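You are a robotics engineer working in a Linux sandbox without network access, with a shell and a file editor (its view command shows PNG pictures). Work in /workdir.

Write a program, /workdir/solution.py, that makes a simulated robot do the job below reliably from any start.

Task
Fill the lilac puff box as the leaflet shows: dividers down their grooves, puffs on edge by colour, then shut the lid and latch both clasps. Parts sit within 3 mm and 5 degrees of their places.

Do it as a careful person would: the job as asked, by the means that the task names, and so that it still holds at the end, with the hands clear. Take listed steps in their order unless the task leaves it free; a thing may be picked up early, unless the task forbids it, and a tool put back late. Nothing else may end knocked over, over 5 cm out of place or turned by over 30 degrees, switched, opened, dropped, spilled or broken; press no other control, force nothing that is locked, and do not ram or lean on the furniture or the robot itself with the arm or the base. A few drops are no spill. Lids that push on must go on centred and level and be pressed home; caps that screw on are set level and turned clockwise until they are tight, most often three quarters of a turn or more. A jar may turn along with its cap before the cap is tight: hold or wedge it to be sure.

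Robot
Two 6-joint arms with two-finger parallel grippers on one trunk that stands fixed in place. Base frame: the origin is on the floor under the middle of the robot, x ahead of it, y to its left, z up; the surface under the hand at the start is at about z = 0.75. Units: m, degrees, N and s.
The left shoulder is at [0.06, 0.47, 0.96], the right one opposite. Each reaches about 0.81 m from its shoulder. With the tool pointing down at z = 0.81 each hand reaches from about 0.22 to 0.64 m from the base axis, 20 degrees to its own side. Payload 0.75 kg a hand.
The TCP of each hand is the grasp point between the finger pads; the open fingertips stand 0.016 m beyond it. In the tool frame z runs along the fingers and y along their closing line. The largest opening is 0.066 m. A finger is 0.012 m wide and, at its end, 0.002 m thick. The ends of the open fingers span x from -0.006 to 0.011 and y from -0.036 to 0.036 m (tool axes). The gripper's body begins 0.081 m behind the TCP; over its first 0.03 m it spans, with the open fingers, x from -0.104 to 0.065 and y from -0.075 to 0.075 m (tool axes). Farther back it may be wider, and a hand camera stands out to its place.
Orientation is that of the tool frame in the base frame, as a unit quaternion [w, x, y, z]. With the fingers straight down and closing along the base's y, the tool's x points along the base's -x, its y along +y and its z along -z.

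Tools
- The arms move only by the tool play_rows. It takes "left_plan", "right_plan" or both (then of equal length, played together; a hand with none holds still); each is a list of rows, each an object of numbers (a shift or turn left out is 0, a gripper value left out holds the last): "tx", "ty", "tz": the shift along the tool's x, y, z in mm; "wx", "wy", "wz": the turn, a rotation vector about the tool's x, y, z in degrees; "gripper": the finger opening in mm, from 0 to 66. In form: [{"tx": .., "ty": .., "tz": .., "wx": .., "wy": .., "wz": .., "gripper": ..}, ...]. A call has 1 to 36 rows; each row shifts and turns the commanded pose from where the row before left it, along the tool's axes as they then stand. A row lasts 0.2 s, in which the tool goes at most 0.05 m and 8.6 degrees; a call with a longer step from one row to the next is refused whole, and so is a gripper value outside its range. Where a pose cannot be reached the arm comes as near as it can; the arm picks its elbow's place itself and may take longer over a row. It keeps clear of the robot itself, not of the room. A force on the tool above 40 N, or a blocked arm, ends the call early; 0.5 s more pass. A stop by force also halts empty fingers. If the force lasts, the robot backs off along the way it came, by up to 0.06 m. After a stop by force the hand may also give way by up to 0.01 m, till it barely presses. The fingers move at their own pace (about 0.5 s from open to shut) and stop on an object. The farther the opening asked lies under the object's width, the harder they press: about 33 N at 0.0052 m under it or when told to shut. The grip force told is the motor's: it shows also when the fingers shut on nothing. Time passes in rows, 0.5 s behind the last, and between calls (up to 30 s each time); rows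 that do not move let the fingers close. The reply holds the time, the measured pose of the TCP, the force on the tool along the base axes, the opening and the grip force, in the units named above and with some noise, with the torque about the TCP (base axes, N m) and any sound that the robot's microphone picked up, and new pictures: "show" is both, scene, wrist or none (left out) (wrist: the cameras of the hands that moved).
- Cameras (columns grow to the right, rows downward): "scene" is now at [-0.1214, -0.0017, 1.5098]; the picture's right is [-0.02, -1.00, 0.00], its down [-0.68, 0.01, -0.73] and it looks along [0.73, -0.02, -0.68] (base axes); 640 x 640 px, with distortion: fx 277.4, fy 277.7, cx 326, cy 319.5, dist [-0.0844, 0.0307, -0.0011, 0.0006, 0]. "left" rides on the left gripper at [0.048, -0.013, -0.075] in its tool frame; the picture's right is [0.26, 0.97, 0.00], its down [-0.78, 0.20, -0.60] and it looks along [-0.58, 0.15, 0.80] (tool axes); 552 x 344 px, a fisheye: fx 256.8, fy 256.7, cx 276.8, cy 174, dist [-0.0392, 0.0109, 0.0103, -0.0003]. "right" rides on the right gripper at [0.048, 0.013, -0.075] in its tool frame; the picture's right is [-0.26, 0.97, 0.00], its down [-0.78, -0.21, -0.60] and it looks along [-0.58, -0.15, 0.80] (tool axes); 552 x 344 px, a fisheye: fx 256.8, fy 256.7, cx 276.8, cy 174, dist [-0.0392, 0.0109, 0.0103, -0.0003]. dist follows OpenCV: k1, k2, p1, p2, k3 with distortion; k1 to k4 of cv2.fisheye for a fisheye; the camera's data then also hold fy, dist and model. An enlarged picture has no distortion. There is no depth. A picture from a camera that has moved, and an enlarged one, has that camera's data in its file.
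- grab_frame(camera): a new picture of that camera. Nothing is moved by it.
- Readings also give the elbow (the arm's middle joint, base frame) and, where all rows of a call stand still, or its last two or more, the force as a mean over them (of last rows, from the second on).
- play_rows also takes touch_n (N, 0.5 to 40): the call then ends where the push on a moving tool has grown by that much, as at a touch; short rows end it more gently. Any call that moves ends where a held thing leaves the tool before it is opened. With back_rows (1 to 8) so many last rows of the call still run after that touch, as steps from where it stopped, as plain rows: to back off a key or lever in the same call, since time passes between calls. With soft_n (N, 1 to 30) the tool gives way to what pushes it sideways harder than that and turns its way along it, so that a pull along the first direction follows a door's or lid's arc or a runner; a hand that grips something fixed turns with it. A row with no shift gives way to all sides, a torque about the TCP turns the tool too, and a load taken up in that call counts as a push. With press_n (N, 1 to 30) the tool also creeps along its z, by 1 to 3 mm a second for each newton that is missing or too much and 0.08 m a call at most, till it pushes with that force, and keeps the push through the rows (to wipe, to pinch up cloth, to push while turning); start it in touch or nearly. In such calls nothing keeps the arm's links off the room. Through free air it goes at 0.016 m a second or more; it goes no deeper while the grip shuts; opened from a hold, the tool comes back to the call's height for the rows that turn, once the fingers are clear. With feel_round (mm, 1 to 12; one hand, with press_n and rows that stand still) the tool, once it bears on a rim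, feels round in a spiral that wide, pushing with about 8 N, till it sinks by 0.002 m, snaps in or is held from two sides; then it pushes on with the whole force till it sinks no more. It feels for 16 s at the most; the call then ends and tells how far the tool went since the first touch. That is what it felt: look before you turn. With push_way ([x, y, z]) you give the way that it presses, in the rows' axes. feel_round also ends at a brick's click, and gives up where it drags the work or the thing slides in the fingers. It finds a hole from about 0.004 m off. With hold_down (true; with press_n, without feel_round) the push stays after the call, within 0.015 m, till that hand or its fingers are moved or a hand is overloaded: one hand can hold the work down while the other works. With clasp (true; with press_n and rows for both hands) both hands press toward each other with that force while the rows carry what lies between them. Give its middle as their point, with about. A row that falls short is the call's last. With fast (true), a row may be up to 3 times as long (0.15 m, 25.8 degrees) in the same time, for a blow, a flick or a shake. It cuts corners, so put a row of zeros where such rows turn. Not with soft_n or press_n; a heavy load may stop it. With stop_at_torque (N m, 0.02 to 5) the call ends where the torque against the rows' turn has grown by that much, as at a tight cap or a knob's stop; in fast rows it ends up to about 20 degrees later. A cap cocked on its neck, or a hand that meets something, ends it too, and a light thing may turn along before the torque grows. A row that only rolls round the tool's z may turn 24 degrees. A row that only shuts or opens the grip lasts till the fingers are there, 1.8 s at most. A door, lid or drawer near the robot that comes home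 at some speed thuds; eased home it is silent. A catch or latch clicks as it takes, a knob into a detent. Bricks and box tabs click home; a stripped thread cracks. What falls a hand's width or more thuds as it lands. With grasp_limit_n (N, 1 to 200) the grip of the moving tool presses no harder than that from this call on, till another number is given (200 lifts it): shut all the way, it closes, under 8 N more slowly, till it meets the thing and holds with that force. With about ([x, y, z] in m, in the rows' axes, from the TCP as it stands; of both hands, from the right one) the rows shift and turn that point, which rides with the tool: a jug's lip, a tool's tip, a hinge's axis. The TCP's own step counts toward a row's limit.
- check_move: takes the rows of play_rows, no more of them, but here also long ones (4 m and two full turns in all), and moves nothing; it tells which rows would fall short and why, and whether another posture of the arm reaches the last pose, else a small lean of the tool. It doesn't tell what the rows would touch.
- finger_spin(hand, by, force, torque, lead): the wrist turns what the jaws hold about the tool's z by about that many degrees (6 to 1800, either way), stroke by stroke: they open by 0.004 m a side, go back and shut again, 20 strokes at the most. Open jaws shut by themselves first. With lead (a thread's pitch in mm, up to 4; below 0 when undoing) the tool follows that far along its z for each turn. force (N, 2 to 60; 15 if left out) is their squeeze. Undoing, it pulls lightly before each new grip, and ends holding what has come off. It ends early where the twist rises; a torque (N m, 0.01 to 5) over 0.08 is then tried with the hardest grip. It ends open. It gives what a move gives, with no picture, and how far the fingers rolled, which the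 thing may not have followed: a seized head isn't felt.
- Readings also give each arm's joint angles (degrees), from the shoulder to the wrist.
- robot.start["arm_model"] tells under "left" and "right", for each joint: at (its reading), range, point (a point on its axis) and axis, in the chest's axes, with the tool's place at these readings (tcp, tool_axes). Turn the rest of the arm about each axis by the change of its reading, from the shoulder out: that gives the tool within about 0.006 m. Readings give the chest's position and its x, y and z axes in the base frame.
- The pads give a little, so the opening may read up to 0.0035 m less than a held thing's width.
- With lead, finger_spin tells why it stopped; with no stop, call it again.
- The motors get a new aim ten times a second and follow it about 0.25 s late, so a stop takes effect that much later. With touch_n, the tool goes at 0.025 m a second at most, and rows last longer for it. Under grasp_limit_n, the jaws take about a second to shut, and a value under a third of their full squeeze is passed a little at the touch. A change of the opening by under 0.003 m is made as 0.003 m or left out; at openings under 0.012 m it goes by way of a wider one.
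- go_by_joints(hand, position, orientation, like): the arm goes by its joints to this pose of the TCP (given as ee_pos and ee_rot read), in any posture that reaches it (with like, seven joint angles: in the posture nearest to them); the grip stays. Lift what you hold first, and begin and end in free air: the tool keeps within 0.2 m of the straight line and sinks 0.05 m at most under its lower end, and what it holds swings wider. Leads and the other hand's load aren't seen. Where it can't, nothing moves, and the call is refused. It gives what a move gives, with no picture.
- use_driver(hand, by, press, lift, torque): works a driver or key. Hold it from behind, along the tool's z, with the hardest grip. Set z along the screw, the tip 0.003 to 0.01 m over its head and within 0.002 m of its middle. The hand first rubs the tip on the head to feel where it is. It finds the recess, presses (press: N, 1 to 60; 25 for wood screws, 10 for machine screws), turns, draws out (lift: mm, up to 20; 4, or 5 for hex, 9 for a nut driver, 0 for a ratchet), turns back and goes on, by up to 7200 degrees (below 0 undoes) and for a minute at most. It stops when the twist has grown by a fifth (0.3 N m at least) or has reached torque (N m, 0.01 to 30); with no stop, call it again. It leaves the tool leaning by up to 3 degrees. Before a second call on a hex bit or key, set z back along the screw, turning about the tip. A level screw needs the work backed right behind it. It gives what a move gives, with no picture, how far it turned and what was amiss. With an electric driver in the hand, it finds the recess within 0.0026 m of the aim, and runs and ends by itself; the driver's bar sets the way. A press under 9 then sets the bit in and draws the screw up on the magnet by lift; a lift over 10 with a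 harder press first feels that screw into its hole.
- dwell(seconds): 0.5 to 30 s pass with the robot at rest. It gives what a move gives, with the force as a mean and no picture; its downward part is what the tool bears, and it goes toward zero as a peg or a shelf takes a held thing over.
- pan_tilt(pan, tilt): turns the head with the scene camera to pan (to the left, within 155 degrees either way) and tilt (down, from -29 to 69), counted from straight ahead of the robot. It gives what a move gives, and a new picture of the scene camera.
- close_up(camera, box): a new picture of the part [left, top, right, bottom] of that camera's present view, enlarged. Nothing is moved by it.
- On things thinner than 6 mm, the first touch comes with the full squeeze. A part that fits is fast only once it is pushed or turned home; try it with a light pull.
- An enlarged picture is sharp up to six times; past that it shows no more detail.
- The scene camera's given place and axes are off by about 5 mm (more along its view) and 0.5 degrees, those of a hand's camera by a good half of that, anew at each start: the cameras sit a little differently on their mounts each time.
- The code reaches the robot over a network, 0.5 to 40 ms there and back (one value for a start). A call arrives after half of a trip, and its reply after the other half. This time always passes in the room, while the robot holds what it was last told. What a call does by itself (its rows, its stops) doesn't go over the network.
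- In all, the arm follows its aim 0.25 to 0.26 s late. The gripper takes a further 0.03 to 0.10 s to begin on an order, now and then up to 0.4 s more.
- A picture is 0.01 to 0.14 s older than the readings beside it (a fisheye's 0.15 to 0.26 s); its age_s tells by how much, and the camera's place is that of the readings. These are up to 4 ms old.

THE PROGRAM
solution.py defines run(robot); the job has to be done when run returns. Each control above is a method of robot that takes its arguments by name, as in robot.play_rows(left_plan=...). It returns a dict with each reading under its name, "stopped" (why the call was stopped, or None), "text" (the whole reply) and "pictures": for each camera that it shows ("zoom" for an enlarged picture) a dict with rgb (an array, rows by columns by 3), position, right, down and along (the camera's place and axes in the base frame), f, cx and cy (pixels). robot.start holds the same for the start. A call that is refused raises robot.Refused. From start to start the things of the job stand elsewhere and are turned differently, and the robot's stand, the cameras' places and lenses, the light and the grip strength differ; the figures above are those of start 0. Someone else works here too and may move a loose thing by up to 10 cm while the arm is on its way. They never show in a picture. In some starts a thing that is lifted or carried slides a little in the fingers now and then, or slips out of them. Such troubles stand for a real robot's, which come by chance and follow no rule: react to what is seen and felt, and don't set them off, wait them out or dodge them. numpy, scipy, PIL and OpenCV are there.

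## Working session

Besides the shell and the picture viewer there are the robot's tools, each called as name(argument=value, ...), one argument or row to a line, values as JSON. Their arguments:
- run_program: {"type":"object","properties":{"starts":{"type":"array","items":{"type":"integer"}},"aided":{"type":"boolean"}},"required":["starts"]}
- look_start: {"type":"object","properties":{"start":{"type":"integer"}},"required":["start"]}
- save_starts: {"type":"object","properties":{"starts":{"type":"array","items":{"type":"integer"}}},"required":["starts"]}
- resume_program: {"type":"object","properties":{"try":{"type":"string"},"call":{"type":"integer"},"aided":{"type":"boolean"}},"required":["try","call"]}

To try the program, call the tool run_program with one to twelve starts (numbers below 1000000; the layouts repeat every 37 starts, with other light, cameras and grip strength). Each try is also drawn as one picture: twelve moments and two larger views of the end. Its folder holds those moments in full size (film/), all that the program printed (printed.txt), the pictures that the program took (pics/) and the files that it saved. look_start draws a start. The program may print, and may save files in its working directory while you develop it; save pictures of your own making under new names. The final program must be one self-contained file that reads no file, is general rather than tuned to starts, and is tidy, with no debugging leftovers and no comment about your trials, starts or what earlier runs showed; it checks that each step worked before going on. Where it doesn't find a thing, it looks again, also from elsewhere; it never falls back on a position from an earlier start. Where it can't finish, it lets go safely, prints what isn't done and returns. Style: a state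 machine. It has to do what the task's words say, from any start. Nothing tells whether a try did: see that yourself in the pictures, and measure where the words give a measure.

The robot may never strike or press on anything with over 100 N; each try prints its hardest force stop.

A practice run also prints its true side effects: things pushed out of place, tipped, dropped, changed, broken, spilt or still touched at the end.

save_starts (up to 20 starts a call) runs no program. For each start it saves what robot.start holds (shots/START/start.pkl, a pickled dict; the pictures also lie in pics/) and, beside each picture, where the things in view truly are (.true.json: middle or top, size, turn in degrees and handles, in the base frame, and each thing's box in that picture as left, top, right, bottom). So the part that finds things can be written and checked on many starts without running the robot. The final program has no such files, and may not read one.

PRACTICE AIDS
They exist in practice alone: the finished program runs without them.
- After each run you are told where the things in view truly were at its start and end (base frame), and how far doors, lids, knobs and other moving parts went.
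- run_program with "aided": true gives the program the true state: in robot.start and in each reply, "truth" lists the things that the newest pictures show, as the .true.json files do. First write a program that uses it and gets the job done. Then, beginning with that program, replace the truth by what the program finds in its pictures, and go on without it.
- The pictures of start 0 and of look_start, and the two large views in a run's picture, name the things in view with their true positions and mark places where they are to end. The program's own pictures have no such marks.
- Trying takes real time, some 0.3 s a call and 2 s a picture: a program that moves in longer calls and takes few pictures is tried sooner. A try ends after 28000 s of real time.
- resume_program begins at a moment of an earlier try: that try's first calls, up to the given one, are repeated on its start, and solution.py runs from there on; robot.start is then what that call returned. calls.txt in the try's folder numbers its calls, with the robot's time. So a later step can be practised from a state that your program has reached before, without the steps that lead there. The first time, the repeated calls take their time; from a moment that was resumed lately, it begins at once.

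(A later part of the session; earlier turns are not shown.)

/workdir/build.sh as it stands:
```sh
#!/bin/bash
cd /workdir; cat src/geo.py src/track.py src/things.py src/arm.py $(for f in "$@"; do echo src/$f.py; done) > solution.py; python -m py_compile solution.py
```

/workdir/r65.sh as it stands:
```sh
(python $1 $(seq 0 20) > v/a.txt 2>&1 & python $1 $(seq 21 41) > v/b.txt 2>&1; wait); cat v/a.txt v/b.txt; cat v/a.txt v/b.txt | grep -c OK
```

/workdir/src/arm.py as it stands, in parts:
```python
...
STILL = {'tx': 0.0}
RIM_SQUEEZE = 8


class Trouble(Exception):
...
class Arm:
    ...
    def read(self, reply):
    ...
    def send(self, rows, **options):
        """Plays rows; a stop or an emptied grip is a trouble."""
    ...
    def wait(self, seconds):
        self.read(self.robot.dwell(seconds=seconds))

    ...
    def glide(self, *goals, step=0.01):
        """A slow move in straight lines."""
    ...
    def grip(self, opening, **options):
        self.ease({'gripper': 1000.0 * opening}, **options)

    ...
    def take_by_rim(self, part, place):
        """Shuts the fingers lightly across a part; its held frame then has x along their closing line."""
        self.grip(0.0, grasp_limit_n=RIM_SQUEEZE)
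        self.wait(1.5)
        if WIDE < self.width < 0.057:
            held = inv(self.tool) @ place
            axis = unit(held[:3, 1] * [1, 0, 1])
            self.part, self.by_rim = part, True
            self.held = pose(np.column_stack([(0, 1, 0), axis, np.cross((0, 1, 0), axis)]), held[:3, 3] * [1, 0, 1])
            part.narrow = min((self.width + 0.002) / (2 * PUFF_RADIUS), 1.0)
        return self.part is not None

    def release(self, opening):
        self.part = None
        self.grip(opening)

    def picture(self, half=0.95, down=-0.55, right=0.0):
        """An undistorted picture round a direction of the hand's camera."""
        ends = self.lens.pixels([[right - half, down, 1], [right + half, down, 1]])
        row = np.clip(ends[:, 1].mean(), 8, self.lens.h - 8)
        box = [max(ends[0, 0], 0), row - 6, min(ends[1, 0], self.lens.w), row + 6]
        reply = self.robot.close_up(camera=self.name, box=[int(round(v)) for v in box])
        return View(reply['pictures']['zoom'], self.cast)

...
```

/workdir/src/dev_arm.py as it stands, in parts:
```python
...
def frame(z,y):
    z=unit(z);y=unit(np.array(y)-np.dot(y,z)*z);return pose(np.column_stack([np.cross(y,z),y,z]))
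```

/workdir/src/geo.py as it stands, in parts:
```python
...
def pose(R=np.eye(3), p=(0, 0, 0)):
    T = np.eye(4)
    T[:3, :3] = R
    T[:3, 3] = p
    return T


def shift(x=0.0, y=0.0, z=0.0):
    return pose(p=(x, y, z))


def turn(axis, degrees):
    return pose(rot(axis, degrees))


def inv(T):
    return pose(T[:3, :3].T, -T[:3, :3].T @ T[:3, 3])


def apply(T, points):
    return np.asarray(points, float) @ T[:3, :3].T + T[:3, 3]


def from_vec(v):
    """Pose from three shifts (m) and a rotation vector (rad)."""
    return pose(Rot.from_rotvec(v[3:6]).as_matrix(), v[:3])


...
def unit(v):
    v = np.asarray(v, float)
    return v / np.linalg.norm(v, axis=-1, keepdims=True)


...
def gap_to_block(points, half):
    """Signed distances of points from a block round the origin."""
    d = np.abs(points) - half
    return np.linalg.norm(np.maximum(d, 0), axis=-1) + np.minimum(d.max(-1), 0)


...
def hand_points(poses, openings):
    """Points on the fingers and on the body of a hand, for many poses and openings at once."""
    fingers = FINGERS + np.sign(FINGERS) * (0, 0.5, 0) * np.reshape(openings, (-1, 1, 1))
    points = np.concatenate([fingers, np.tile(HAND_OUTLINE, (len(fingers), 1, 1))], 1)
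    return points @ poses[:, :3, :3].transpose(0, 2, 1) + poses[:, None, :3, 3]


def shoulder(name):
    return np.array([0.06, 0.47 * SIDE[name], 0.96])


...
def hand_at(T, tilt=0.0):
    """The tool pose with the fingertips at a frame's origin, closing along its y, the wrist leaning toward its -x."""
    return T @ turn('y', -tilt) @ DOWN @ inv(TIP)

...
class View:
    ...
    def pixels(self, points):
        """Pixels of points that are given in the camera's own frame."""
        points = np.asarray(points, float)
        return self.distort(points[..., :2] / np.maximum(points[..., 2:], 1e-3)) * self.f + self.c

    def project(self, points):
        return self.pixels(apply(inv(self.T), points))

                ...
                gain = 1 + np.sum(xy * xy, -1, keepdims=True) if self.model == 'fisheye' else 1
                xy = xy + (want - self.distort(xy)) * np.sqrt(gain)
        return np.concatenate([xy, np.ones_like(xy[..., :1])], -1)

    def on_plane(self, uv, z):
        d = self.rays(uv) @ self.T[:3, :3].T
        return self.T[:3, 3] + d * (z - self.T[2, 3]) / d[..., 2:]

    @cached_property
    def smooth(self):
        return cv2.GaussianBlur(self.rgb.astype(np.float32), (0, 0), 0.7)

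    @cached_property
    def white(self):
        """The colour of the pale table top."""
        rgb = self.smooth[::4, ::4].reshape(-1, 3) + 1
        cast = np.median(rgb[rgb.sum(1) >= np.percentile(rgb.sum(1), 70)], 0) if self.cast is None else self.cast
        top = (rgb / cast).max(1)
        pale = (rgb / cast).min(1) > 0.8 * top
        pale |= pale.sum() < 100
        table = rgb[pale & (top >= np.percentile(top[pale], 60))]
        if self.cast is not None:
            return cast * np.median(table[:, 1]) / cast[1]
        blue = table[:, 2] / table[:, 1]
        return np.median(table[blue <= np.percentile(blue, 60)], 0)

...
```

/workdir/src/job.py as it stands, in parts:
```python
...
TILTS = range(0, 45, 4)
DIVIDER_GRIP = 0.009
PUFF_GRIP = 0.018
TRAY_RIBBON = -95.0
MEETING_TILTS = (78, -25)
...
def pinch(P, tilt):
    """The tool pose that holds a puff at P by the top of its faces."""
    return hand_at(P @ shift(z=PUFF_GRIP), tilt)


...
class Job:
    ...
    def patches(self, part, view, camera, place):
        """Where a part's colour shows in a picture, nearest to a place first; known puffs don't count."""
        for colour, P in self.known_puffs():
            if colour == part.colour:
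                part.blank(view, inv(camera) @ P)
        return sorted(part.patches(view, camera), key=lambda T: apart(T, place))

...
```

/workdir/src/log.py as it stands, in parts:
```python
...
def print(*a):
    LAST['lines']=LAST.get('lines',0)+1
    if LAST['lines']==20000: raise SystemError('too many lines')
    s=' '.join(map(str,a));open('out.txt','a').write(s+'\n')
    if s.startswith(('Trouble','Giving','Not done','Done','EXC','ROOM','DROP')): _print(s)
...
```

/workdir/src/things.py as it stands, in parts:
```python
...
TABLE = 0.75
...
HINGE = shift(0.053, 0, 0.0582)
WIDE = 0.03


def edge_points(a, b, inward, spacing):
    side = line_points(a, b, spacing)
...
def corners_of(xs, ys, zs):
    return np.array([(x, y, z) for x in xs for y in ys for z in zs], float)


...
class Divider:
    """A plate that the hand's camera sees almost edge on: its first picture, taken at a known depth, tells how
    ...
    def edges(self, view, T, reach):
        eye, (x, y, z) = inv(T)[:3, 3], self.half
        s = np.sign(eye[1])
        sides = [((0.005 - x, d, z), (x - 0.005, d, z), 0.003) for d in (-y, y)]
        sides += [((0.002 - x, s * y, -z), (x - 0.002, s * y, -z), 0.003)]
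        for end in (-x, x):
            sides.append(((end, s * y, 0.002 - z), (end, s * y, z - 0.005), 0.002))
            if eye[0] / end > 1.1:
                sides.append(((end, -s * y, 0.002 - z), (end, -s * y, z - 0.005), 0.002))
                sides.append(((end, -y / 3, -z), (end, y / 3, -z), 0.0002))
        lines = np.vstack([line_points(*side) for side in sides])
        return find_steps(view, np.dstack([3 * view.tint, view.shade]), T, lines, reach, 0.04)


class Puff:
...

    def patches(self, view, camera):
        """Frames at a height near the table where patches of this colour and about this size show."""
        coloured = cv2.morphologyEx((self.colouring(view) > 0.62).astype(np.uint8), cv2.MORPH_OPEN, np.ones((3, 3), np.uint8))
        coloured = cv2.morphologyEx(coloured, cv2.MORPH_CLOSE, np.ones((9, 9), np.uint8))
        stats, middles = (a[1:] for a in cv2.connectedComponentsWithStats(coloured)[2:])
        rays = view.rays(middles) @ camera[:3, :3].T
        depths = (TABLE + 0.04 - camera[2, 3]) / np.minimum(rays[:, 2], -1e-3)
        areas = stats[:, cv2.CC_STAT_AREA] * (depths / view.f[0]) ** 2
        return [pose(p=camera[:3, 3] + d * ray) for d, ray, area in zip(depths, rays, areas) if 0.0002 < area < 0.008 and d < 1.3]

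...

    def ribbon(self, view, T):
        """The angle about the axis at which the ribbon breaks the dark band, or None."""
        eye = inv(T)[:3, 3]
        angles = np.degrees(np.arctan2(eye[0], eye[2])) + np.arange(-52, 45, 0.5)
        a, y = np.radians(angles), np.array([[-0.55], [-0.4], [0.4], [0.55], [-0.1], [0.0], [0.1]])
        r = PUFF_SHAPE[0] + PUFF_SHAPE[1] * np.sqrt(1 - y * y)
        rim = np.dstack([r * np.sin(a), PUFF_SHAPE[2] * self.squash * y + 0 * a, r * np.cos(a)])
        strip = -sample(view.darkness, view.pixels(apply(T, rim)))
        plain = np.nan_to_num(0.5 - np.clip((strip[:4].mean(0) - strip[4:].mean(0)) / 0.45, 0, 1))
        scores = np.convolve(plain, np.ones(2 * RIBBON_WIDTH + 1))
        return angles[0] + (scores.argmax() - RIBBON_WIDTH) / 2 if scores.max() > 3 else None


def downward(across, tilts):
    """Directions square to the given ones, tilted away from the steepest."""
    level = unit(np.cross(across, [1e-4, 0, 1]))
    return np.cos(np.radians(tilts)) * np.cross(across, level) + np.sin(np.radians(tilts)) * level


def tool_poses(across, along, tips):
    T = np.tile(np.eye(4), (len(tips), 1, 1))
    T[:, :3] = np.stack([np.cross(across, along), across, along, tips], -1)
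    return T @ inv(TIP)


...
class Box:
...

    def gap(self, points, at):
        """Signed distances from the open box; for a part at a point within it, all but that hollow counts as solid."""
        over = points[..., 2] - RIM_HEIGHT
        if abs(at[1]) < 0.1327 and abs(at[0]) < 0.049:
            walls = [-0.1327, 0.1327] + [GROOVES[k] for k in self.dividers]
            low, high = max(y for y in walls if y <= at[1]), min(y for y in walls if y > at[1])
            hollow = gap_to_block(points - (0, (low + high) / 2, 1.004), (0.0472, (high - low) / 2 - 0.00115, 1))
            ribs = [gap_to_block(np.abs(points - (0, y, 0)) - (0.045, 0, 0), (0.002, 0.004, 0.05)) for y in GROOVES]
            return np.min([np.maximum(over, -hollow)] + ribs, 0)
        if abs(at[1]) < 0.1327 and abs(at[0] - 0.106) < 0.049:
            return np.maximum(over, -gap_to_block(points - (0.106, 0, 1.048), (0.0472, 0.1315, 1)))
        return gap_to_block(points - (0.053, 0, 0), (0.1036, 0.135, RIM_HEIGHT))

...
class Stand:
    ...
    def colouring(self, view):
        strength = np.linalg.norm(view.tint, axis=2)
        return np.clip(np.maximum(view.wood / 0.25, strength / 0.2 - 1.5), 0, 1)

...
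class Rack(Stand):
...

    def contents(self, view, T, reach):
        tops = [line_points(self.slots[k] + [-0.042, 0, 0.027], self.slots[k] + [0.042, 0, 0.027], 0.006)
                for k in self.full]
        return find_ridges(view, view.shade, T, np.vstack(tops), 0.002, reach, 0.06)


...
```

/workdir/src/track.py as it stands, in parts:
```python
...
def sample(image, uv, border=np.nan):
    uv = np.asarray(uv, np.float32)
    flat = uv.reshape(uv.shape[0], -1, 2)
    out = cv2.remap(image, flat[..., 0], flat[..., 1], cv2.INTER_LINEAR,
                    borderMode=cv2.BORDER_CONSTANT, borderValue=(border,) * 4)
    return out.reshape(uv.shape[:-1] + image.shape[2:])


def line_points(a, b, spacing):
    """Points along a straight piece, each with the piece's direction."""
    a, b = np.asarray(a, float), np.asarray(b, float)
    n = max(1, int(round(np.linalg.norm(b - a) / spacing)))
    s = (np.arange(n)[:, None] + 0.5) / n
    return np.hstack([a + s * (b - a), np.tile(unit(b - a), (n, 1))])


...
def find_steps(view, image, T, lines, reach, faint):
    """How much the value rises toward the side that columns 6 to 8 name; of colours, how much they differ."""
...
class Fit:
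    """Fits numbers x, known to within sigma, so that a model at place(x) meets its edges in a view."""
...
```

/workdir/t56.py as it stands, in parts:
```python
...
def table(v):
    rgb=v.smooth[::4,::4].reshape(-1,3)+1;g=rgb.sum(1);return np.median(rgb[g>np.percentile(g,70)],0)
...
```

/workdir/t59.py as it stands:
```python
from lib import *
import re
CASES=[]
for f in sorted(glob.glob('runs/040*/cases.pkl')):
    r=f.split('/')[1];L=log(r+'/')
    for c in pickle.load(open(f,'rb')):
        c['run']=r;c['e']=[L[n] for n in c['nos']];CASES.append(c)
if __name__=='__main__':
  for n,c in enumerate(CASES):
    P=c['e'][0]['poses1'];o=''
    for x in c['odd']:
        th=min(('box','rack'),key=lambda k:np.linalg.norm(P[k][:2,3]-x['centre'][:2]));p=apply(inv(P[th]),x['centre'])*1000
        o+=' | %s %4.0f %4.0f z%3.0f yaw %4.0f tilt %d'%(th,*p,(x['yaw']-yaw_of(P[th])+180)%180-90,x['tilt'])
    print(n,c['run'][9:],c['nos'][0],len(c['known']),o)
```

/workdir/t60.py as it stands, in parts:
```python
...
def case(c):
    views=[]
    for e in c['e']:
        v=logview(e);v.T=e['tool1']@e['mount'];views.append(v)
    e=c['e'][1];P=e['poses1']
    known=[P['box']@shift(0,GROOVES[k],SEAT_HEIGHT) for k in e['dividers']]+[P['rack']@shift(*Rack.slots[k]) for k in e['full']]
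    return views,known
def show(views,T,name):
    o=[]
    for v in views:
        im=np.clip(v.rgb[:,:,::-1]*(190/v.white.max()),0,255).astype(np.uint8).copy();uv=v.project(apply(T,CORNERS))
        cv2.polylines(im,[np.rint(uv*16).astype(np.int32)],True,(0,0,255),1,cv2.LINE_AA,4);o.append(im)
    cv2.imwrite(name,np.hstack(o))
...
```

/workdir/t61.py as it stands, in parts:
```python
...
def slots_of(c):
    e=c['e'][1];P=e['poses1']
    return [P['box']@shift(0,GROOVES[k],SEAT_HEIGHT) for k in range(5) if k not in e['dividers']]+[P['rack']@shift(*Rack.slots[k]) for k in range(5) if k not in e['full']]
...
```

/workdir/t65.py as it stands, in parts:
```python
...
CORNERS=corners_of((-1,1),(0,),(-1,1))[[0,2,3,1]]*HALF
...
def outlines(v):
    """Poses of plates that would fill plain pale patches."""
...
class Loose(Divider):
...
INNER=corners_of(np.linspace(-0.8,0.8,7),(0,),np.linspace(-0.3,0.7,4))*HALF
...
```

```bash
cd /workdir && cat > t66.py <<'E'
from t65 import *
def judge(v,part,g,sig,reach):
    f=Fit(v,part.edges,lambda x:inv(v.T)@g@from_vec(x),sig,reach);T=g@from_vec(f.x)
    t=sample(v.off,v.project(apply(T,INNER))[None])[0];t=t[np.isfinite(t)]
    plain=min(np.mean(t<0.15)/0.7,1) if len(t) else 1
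    n=len(f.found);q=(np.sum(f.met*np.sqrt(f.found[:,7]))*plain+0.5*max(50-n,0))/max(n,50)
    return q,T
WIDE_=np.r_[0.005,0.004,0.005,np.radians([7,7,7])]
def seek2(views,slots,known,rack):
    part=Loose();part.rack=rack;R=[]
    for v in views: v.off=np.linalg.norm(v.tint,axis=2).astype(np.float32)
    S=[P@shift(z=0.046*abs(np.sin(np.radians(a))))@turn('y',a) for P in slots for a in(0,-12,12)]
    for v in views:
        for g in outlines(v)+S:
            q,T=judge(v,part,g,WIDE_,10)
            if q>0.55:
                qs=[]
                for u in [u for u in views if u is not v]+[v]:
                    q,T=judge(u,part,T,WIDE_/2.5,6);qs.append(q)
                low=apply(T,CORNERS)[:,2].min()-TABLE
                if low>-0.012 and all(np.linalg.norm(T[:3,3]-k)>0.014 for k in known): R.append((np.mean(qs),T,qs))
    return sorted(R,key=lambda r:-r[0])
if __name__=='__main__':
  for n in map(int,sys.argv[1:]):
    c=CASES[n];views,known=case(c);t=time.time()
    R=seek2(views,slots_of(c),[P[:3,3] for P in known]+[x['centre'] for x in c['known']],c['e'][1]['poses1']['rack'])
    err=lambda T:min(np.linalg.norm(T[:3,3]-x['centre']) for x in c['odd'])*1000
    good=[r for r in R if err(r[1])<16];bad=[r for r in R if err(r[1])>=16]
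    o='true %.2f false %.2f'%(good[0][0] if good else 0,bad[0][0] if bad else 0)+(' (e%2.0f ny %.2f)'%(err(good[0][1]),abs(good[0][1][2,1])) if good else '')+(' [e%2.0f]'%err(bad[0][1]) if bad else '')
    if R: show(views,R[0][1],'v/k%02d.jpg'%n)
    print('%2d'%n,'OK ' if R and err(R[0][1])<16 else 'BAD',o,'%.0fs'%(time.time()-t),flush=True)
E
bash r65.sh t66.py | paste - - 
```

```text
 0 BAD true 0.00 false 0.73 [e220] 7s	 1 OK  true 0.90 false 0.71 (e 6 ny 0.01) [e194] 6s
 2 OK  true 0.99 false 0.64 (e 6 ny 0.04) [e332] 6s	 3 OK  true 0.91 false 0.67 (e 6 ny 0.04) [e293] 9s
 4 BAD true 0.00 false 0.63 [e259] 14s	 5 BAD true 0.00 false 0.76 [e256] 5s
 6 OK  true 1.00 false 0.54 (e 5 ny 1.00) [e152] 7s	 7 BAD true 0.00 false 0.60 [e39] 7s
 8 OK  true 0.84 false 0.62 (e 1 ny 0.01) [e17] 10s	 9 OK  true 0.97 false 0.68 (e12 ny 1.00) [e228] 10s
10 OK  true 0.47 false 0.00 (e12 ny 0.05) 4s	11 OK  true 1.00 false 0.58 (e 6 ny 0.98) [e224] 7s
12 OK  true 0.98 false 0.60 (e 5 ny 0.99) [e198] 8s	13 BAD true 0.00 false 0.69 [e967] 8s
14 OK  true 0.99 false 0.91 (e 5 ny 0.01) [e125] 14s	15 OK  true 1.00 false 0.69 (e 5 ny 0.91) [e327] 16s
16 OK  true 0.99 false 0.00 (e 5 ny 0.01) 6s	17 OK  true 0.88 false 0.68 (e 3 ny 1.00) [e34] 10s
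18 OK  true 1.00 false 0.58 (e 4 ny 1.00) [e175] 7s	19 OK  true 0.99 false 0.71 (e 8 ny 0.06) [e22] 7s
20 BAD true 0.00 false 0.54 [e109] 5s	21 OK  true 0.90 false 0.78 (e 5 ny 0.02) [e71] 9s
22 BAD true 0.00 false 0.73 [e142] 6s	23 OK  true 1.00 false 0.71 (e 7 ny 1.00) [e225] 10s
24 OK  true 1.00 false 0.66 (e 7 ny 1.00) [e141] 8s	25 OK  true 0.95 false 0.73 (e12 ny 0.01) [e18] 5s
26 BAD true 0.89 false 0.92 (e 9 ny 0.99) [e255] 16s	27 OK  true 0.90 false 0.77 (e13 ny 0.74) [e23] 14s
28 OK  true 0.98 false 0.62 (e 5 ny 0.01) [e178] 8s	29 OK  true 0.91 false 0.76 (e 5 ny 0.04) [e46] 6s
30 OK  true 0.90 false 0.81 (e 7 ny 0.01) [e47] 6s	31 OK  true 0.93 false 0.80 (e 6 ny 0.02) [e46] 10s
32 BAD true 0.00 false 0.79 [e109] 8s	33 OK  true 1.00 false 0.62 (e 9 ny 0.98) [e204] 6s
34 OK  true 0.98 false 0.67 (e 6 ny 0.99) [e236] 9s	35 BAD true 0.83 false 0.90 (e 8 ny 0.02) [e253] 8s
36 OK  true 0.99 false 0.69 (e12 ny 0.92) [e282] 14s	37 BAD true 0.78 false 0.88 (e14 ny 0.00) [e82] 8s
38 OK  true 0.94 false 0.57 (e 9 ny 1.00) [e148] 9s	39 OK  true 0.95 false 0.57 (e 6 ny 0.05) [e147] 6s
40 OK  true 1.00 false 0.63 (e 5 ny 0.83) [e17] 9s	41 OK  true 1.00 false 0.65 (e 2 ny 0.99) [e255] 8s
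31	
```

```bash
cd /workdir && cat src/p11.py src/p8.py | cut -c1-260
```

```text
def truth_now(robot):
    t=robot.grab_frame(camera='scene').get('truth',[]);return t['things'] if isinstance(t,dict) else t
def probe(job):
    job.begin();job.survey();job.fetch_divider();arm=job.arm;rack=job.rack
    spot=shift(-0.16)@rack.pose if rack.pose[0,3]>0.43 else shift(y=0.19)@rack.pose
    spot=pose(p=spot[:3,3]);arm.rise(CRUISE)
    arm.travel(spot@shift(z=0.1)@turn('x',25)@inv(arm.held));arm.glide(spot@shift(z=0.03)@turn('x',25)@inv(arm.held));arm.release(0.05);arm.rise(CRUISE)
    for n,(force,off,depth) in enumerate(((8,0.0,0.002),(8,0.025,0.002),(16,0.025,0.001))):
        job.park(arm,far=True)
        x=min((x for x in truth_now(job.robot) if x['name']=='divider'),key=lambda x:x['centre'][2]);print('Done lies',x['centre'],x['yaw'],x['tilt'],x['size'])
        P=flat_pose(*x['centre'][:2],TABLE,(x['yaw']+180)%180-90)
        job.approach(rack,lambda:hand_at(raised(rack.pose,0.16),10));arm.grip(0.066)
        at=lambda z:hand_at(P@shift(off,0,z))
        arm.travel(at(CRUISE));arm.glide(at(0.01),step=0.02);arm.settle(at(0.01),0.001);arm.glide(at(-depth),step=0.003);arm.settle(at(-depth),0.001,2)
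        print('Done at',fmt(inv(P)@arm.tool@TIP@DOWN),arm.force)
        arm.send([{'gripper':0},STILL],grasp_limit_n=force);arm.wait(1.5);w=arm.width
        arm.glide(at(0.03),step=0.005);w2=arm.width;v=arm.picture();cv2.imwrite('e%d.jpg'%n,v.rgb[:,:,::-1])
        arm.travel(at(0.2));arm.travel(at(0.2)@turn('y',-70));v=arm.picture();cv2.imwrite('f%d.jpg'%n,v.rgb[:,:,::-1])
        print('Done widths',w,w2,arm.width,arm.squeeze)
        arm.travel(at(0.2));arm.glide(at(0.004),step=0.02);arm.grip(0.066);arm.rise(CRUISE)
def _score(r): pass

# dev: the fingers open by themselves now and then
def truth_now(robot):
    t=robot.grab_frame(camera='scene').get('truth',[]);return t['things'] if isinstance(t,dict) else t
def tell(robot,name,tag):
    B=LAST['things'][0].pose
    c=[x for x in truth_now(robot) if (x['name']=='divider' if name=='divider' else 'cushion' in x['name'] and name.split()[0] in x['name'])]
    print('   ',tag,name,[(tuple((apply(inv(B),x['centre'])*1000).round().astype(int).tolist()),round(x['yaw']-yaw_of(B)),x['tilt']) for x in c])
_send2=Arm.send
def _sendslip(a,rows,**k):
    if 'rng' not in LAST: LAST['rng']=np.random.default_rng(int(abs(a.robot.start['right_ee_pos'][0])*1e4)+SEED);LAST['drops']=0
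    rng=LAST['rng']
    if a.part is not None and isinstance(a.part,DROP_KINDS) and LAST['state'] in DROP_STATES:
        if not hasattr(a.part,'fuse'): a.part.fuse=int(rng.integers(2,FUSE)) if rng.random()<DROP_P and LAST['drops']<MAX_DROPS else 10**6
        moving=[i for i,r in enumerate(rows) if 'wx' in r]
        if len(rows)>3 and a.part.fuse<len(moving) and not k and not any('gripper' in r for r in rows) and not (LAST['state']=='hand_over' and all(x.part for x in LAST['job'].arms)):
            n=min(moving[a.part.fuse],32);a.part.fuse=10**6;LAST['drops']+=1
            rows=[dict(r) for r in (rows+[STILL]*3)[:n+3]];rows[n]['gripper']=min(66,1000*a.width+16);name=a.part.name
            a.robot.play_rows(**{a.name+'_plan':rows});a.robot.play_rows(**{a.name+'_plan':[{'gripper':0},STILL,STILL]})
            a.wait(1.0);a.lose_track();print('DROP',name,'in',LAST['state'],a.name,'at',fmt(inv(LAST['things'][0].pose)@a.tool@a.held));tell(a.robot,name,'lies')
            a.check_hold();return
        a.part.fuse-=min(len(moving),a.part.fuse)
    _send2(a,rows,**k)
Arm.send=_sendslip
_ji=Job.__init__
def _init(j,r): _ji(j,r);LAST['job']=j
Job.__init__=_init
_ps=Job.pick_stray
def _pick(j):
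    name=j.strays[0].part.name;tell(j.robot,name,'before');r=_ps(j);tell(j.robot,name,'after');return r
Job.pick_stray=_pick
SEED=1;DROP_KINDS=(Puff,);DROP_P=0.4;FUSE=20;MAX_DROPS=4;DROP_STATES=('seat_puff',)
```

```bash
cd /workdir && python - <<'E'
import re
def sub(f,a,b,n=1):
    s=open(f).read();assert s.count(a)==n,(f,a,s.count(a));open(f,'w').write(s.replace(a,b))
T,J,A,G='src/things.py','src/job.py','src/arm.py','src/geo.py'
sub(T,"WIDE = 0.03\n","WIDE = 0.03\nDIVIDER_GRIP = 0.009\nPUFF_GRIP = 0.018\n")
sub(J,"DIVIDER_GRIP = 0.009\nPUFF_GRIP = 0.018\n","")
sub(T,'''        return find_steps(view, np.dstack([3 * view.tint, view.shade]), T, lines, reach, 0.04)
''','''        return find_steps(view, view.tones, T, lines, reach, 0.04)

    @staticmethod
    def regrip(u):
        """A way for another hand to take it, picked by three numbers u between -1 and 1: a turn of its frame, and the tool in that."""
        return turn('y', 180 * (u[1] > 0)) @ turn('z', 180 * (u[2] > 0)), hand_at(shift(0.012 * u[0], 0, DIVIDER_GRIP), 14)


class LooseDivider(Divider):
    """A divider as it shows from any side, to be found and taken up again."""
    corners = corners_of((-1, 1), (0,), (-1, 1))[[0, 2, 3, 1]] * Divider.half
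    face = corners_of(np.linspace(-0.8, 0.8, 7), (0,), np.linspace(-0.3, 0.7, 4)) * Divider.half
    doubt = np.r_[0.005, 0.004, 0.005, np.radians([7, 7, 7])]

    def edges(self, view, T, reach):
        eye, (x, y, z) = inv(T)[:3, 3], self.half
        near, lines = np.sign(eye[1]) * y, []
        for s in (-1, 1):
            faces = (near, -near) if s * eye[2] > z + 0.5 * abs(eye[1]) else (-near,) if s * eye[2] > z else (near,)
            lines += [line_points((0.004 - x, face, s * z), (x - 0.004, face, s * z), 0.004) for face in faces]
            face = -near if s * eye[0] > x else near
            lines.append(line_points((s * x, face, 0.004 - z), (s * x, face, z - 0.004), 0.0025))
        lines, P = np.vstack(lines), view.T @ T
        sunk = (apply(P, lines[:, :3])[:, 2] < TABLE + 0.018) & (abs(P[2, 1]) < 0.3) & (P[2, 3] > TABLE + 0.02)
        return find_steps(view, view.tones, T, lines[~sunk], reach, 0.03)

    def guesses(self, view):
        """Poses near the table in which it would fill plain pale patches of a picture."""
        pale = cv2.GaussianBlur(np.nan_to_num(view.shade - 3 * view.vivid, nan=-3), (0, 0), 1.0)
        found, kept = [], []
        for level in np.r_[-1.0:-0.2:0.1, -0.2:0.4:0.02]:
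            for quad, first in product(quadrangles(pale > level), (0, 1)):
                rays = view.rays(np.roll(quad, first, 0))[:, :2].copy()
                solved = cv2.solvePnPGeneric(self.corners[:, [0, 2, 1]].copy(), rays, np.eye(3), None, flags=cv2.SOLVEPNP_IPPE)
                found += [(miss[0] * view.f[0], view.T @ from_vec(np.r_[t[:, 0], r[:, 0]]) @ turn('x', 90)) for r, t, miss in zip(*solved[1:])]
        for miss, P in sorted(found, key=lambda guess: guess[0]):
            fresh = all(np.linalg.norm((P - Q)[:3, 3]) > 0.01 or np.abs(np.diag(inv(Q) @ P)).min() < 0.96 for Q in kept)
            if miss < 6 and -0.04 < self.clearance(P) < 0.08 and fresh:
                kept.append(P)
        return kept

    def match(self, view, guess, doubt, reach):
        """How well it shows near a guessed pose, from 0 to 1, and its pose there; what is hidden counts half."""
        fit = Fit(view, self.edges, lambda x: inv(view.T) @ guess @ from_vec(x), doubt, reach)
        coloured = np.mean(sample(view.vivid, view.pixels(apply(fit.T, self.face))[None]) > 0.15)
        shown = np.sum(fit.met * np.sqrt(fit.found[:, 7])) * min((1 - coloured) / 0.7, 1)
        return (shown + 0.5 * max(50 - len(fit.found), 0)) / max(len(fit.found), 50), view.T @ fit.T

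    def sightings(self, views, seats):
        """How well two pictures agree on poses, found from its outline or near some seats, and those poses."""
        cocked = [P @ shift(z=0.01 * abs(s)) @ turn('y', 12 * s) for P in seats for s in (0, -1, 1)]
        for first, second in (views, views[::-1]):
            for guess in self.guesses(first) + cocked:
                quality, P = self.match(first, guess, self.doubt, 10)
                if quality > 0.55:
                    other, P = self.match(second, P, 0.4 * self.doubt, 6)
                    quality, P = self.match(first, P, 0.4 * self.doubt, 6)
                    if self.clearance(P) > -0.012:
                        yield (quality + other) / 2, P

    def clearance(self, P):
        """How far its lowest corner is above the table."""
        return apply(P, self.corners)[:, 2].min() - TABLE

    def gap(self, points):
        return gap_to_block(points, self.half)

    def by_faces(self, P, u):
        """Ways to take it at P, as for a puff; a hand that comes askew will have to pass it on."""
        across = np.sign(u[0]) * P[:3, 1]
        along = downward(across, 50 * u[1])
        sideways, slopes_ = np.cross(across, along), along @ P[:3, [0, 2]]
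        rim = np.min(self.half[[0, 2]] / (np.abs(slopes_) + 1e-6), 1, keepdims=True)
        tips = P[:3, 3] - (rim - 0.018) * along + 0.018 * u[2] * sideways
        tilt = np.degrees(np.arcsin(np.sign(slopes_[:, 1:]) * (sideways @ P[:3, 2:3]).clip(-1, 1)))
        poses = tool_poses(across, along, tips)
        return 0.018 + 0.004 * u[4], poses, poses, np.minimum(((tilt - 14) / 16) ** 2, 8) + u[2] ** 2

    def by_rim(self, P, u):
        """Likewise across its long edges, near an end, so that the other hand has room in the middle."""
        across = np.sign(u[0]) * P[:3, 2]
        along = downward(across, 40 * u[1])
        tips = P[:3, 3] + 0.028 * np.sign(u[2]) * P[:3, 0] + 0.001 * along
        poses = tool_poses(across, along, tips)
        return 0.0635 + 0.0025 * u[4], poses, poses, 6 + 20 * (along @ P[:3, :1]) ** 2 + (u[4] - 1) ** 2 / 2
''')
sub(T,'''    def ribbon(self, view, T):''','''    def regrip(self, u):
        """A way for another hand to take it, as for a divider."""
        return turn('y', 20 * u[0] + 180 * (u[1] > 0)) @ turn('z', 180 * (u[2] > 0)), pinch(np.eye(4), self.tilt * self.last_pass)

    def ribbon(self, view, T):''') if 0 else None
sub(T,'''def downward(across, tilts):''','''def quadrangles(mask):
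    """The corners of those middling patches of a mask that have about four sides."""
    mask = cv2.morphologyEx(mask.astype(np.uint8), cv2.MORPH_OPEN, np.ones((5, 5), np.uint8))
    for outline in cv2.findContours(mask, cv2.RETR_LIST, cv2.CHAIN_APPROX_SIMPLE)[0]:
        if 800 < cv2.contourArea(outline) < 60000 and len(cv2.convexHull(outline)) >= 4:
            quad = cv2.approxPolyN(outline.astype(np.float32), 4).reshape(-1, 2)
            if len(quad) == 4 and cv2.contourArea(outline) > 0.8 * cv2.contourArea(quad):
                yield quad


def downward(across, tilts):''')
sub(T,'''        strength = np.linalg.norm(view.tint, axis=2)
        return np.clip(np.maximum(view.wood / 0.25, strength / 0.2 - 1.5), 0, 1)''','''        return np.clip(np.maximum(view.wood / 0.25, view.vivid / 0.2 - 1.5), 0, 1)''')
sub(T,'''    def contents(self, view, T, reach):
        tops =''','''    def gap(self, points, at):
        return np.min([super().gap(points, at)] + [gap_to_block(points - self.slots[k], Divider.half) for k in self.full], 0)

    def contents(self, view, T, reach):
        tops =''')
sub(T,"def patches(self, view, camera):","def patches(self, view):")
sub(T,'''        rays = view.rays(middles) @ camera[:3, :3].T
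        depths = (TABLE + 0.04 - camera[2, 3]) / np.minimum(rays[:, 2], -1e-3)''','''        rays = view.rays(middles) @ view.T[:3, :3].T
        depths = (TABLE + 0.04 - view.T[2, 3]) / np.minimum(rays[:, 2], -1e-3)''')
sub(T,"return [pose(p=camera[:3, 3] + d * ray)","return [pose(p=view.T[:3, 3] + d * ray)")
sub(G,'''    @cached_property
    def lilac(self):''','''    @cached_property
    def tones(self):
        return np.dstack([3 * self.tint, self.shade])

    @cached_property
    def vivid(self):
        return np.linalg.norm(self.tint, axis=2).astype(np.float32)

    @cached_property
    def lilac(self):''')
sub(G,'''def shoulder(name):''','''def hands_apart(other, opening):
    """How near a hand with some opening comes to another one, at a pose in its frame."""
    hands = hand_points(np.array([np.eye(4), other]), (opening, 0.02))
    return np.linalg.norm(hands[0][:, None] - hands[1], axis=2).min()


def shoulder(name):''')
# ---- arm
sub(A,'''        """Shuts the fingers lightly across a part; its held frame then has x along their closing line."""
        self.grip(0.0, grasp_limit_n=RIM_SQUEEZE)
        self.wait(1.5)
        if WIDE < self.width < 0.057:
            held = inv(self.tool) @ place
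            axis = unit(held[:3, 1] * [1, 0, 1])
            self.part, self.by_rim = part, True
''','''        """Shuts the fingers lightly across a puff; its held frame then has x along their closing line."""
        self.grip(0.0, grasp_limit_n=RIM_SQUEEZE)
        self.wait(1.5)
        if WIDE < self.width < 0.057:
            held = inv(self.tool) @ place
            axis = unit(held[:3, 1] * [1, 0, 1])
            self.part, self.by_rim = part, True
''')
sub(A,'''    def release(self, opening):''','''    def take_by_edges(self, part, place):
        """Shuts the fingers across a lying plate while their tips bear on what it lies on."""
        self.glide(self.tool @ shift(z=0.008), step=0.003)
        self.send([{'gripper': 0.0}, STILL], grasp_limit_n=EDGE_SQUEEZE)
        self.wait(1.5)
        if 0.05 < self.width < 0.057:
            self.part, self.by_rim, self.held = part, True, inv(self.tool) @ place
            self.held[1, 3] = 0
        return self.part is not None

    def release(self, opening):''')
sub(A,"RIM_SQUEEZE = 8\n","RIM_SQUEEZE = 8\nEDGE_SQUEEZE = 14\n")
E
grep -n "def meeting" -A62 src/job.py | head -5; grep -n "camera" src/job.py
```

```text
469:    def meeting(self, giver, taker, tilt):
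470-        """The tool pose in which a puff is offered, and in that tool's frame the puff as the other hand will hold it."""
471-        side = SIDE[taker.name]
472-        if not giver.by_rim:
473-            place = flat_pose(0.3, 0.06 * side, 0.98, 35 * side)
156:        return View(self.robot.close_up(camera='scene', box=[int(k) for k in (*uv.min(0), *uv.max(0))])['pictures']['zoom'])
176:                arm.calibrate(View(self.robot.grab_frame(camera=arm.name)['pictures'][arm.name]))
195:        """Finds the things on the table with the head camera; after a trouble, from another angle each time."""
205:                raise Trouble('the %s does not show in the head camera' % thing.name)
392:        """Where a puff shows to the hands' cameras when it stands in its place."""
660:        """Takes the hand's camera as nearly straight above a place as the arm allows."""
670:    def patches(self, part, view, camera, place):
674:                part.blank(view, inv(camera) @ P)
675:        return sorted(part.patches(view, camera), key=lambda T: apart(T, place))
680:        view, camera = self.view_of(stray.place, half), arm.tool @ arm.mount
681:        guesses = [sighted(camera[:3, 3], patch @ stance, floor + part.height(stance))
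682:                   for patch in self.patches(part, view, camera, stray.place)[:3]
687:            stray.place = seen if seen[2, 3] - TABLE > resting + 0.006 else sighted(camera[:3, 3], seen, resting)
714:        """Seeks a stray's colour with the head camera, first where there was none at the start."""
```

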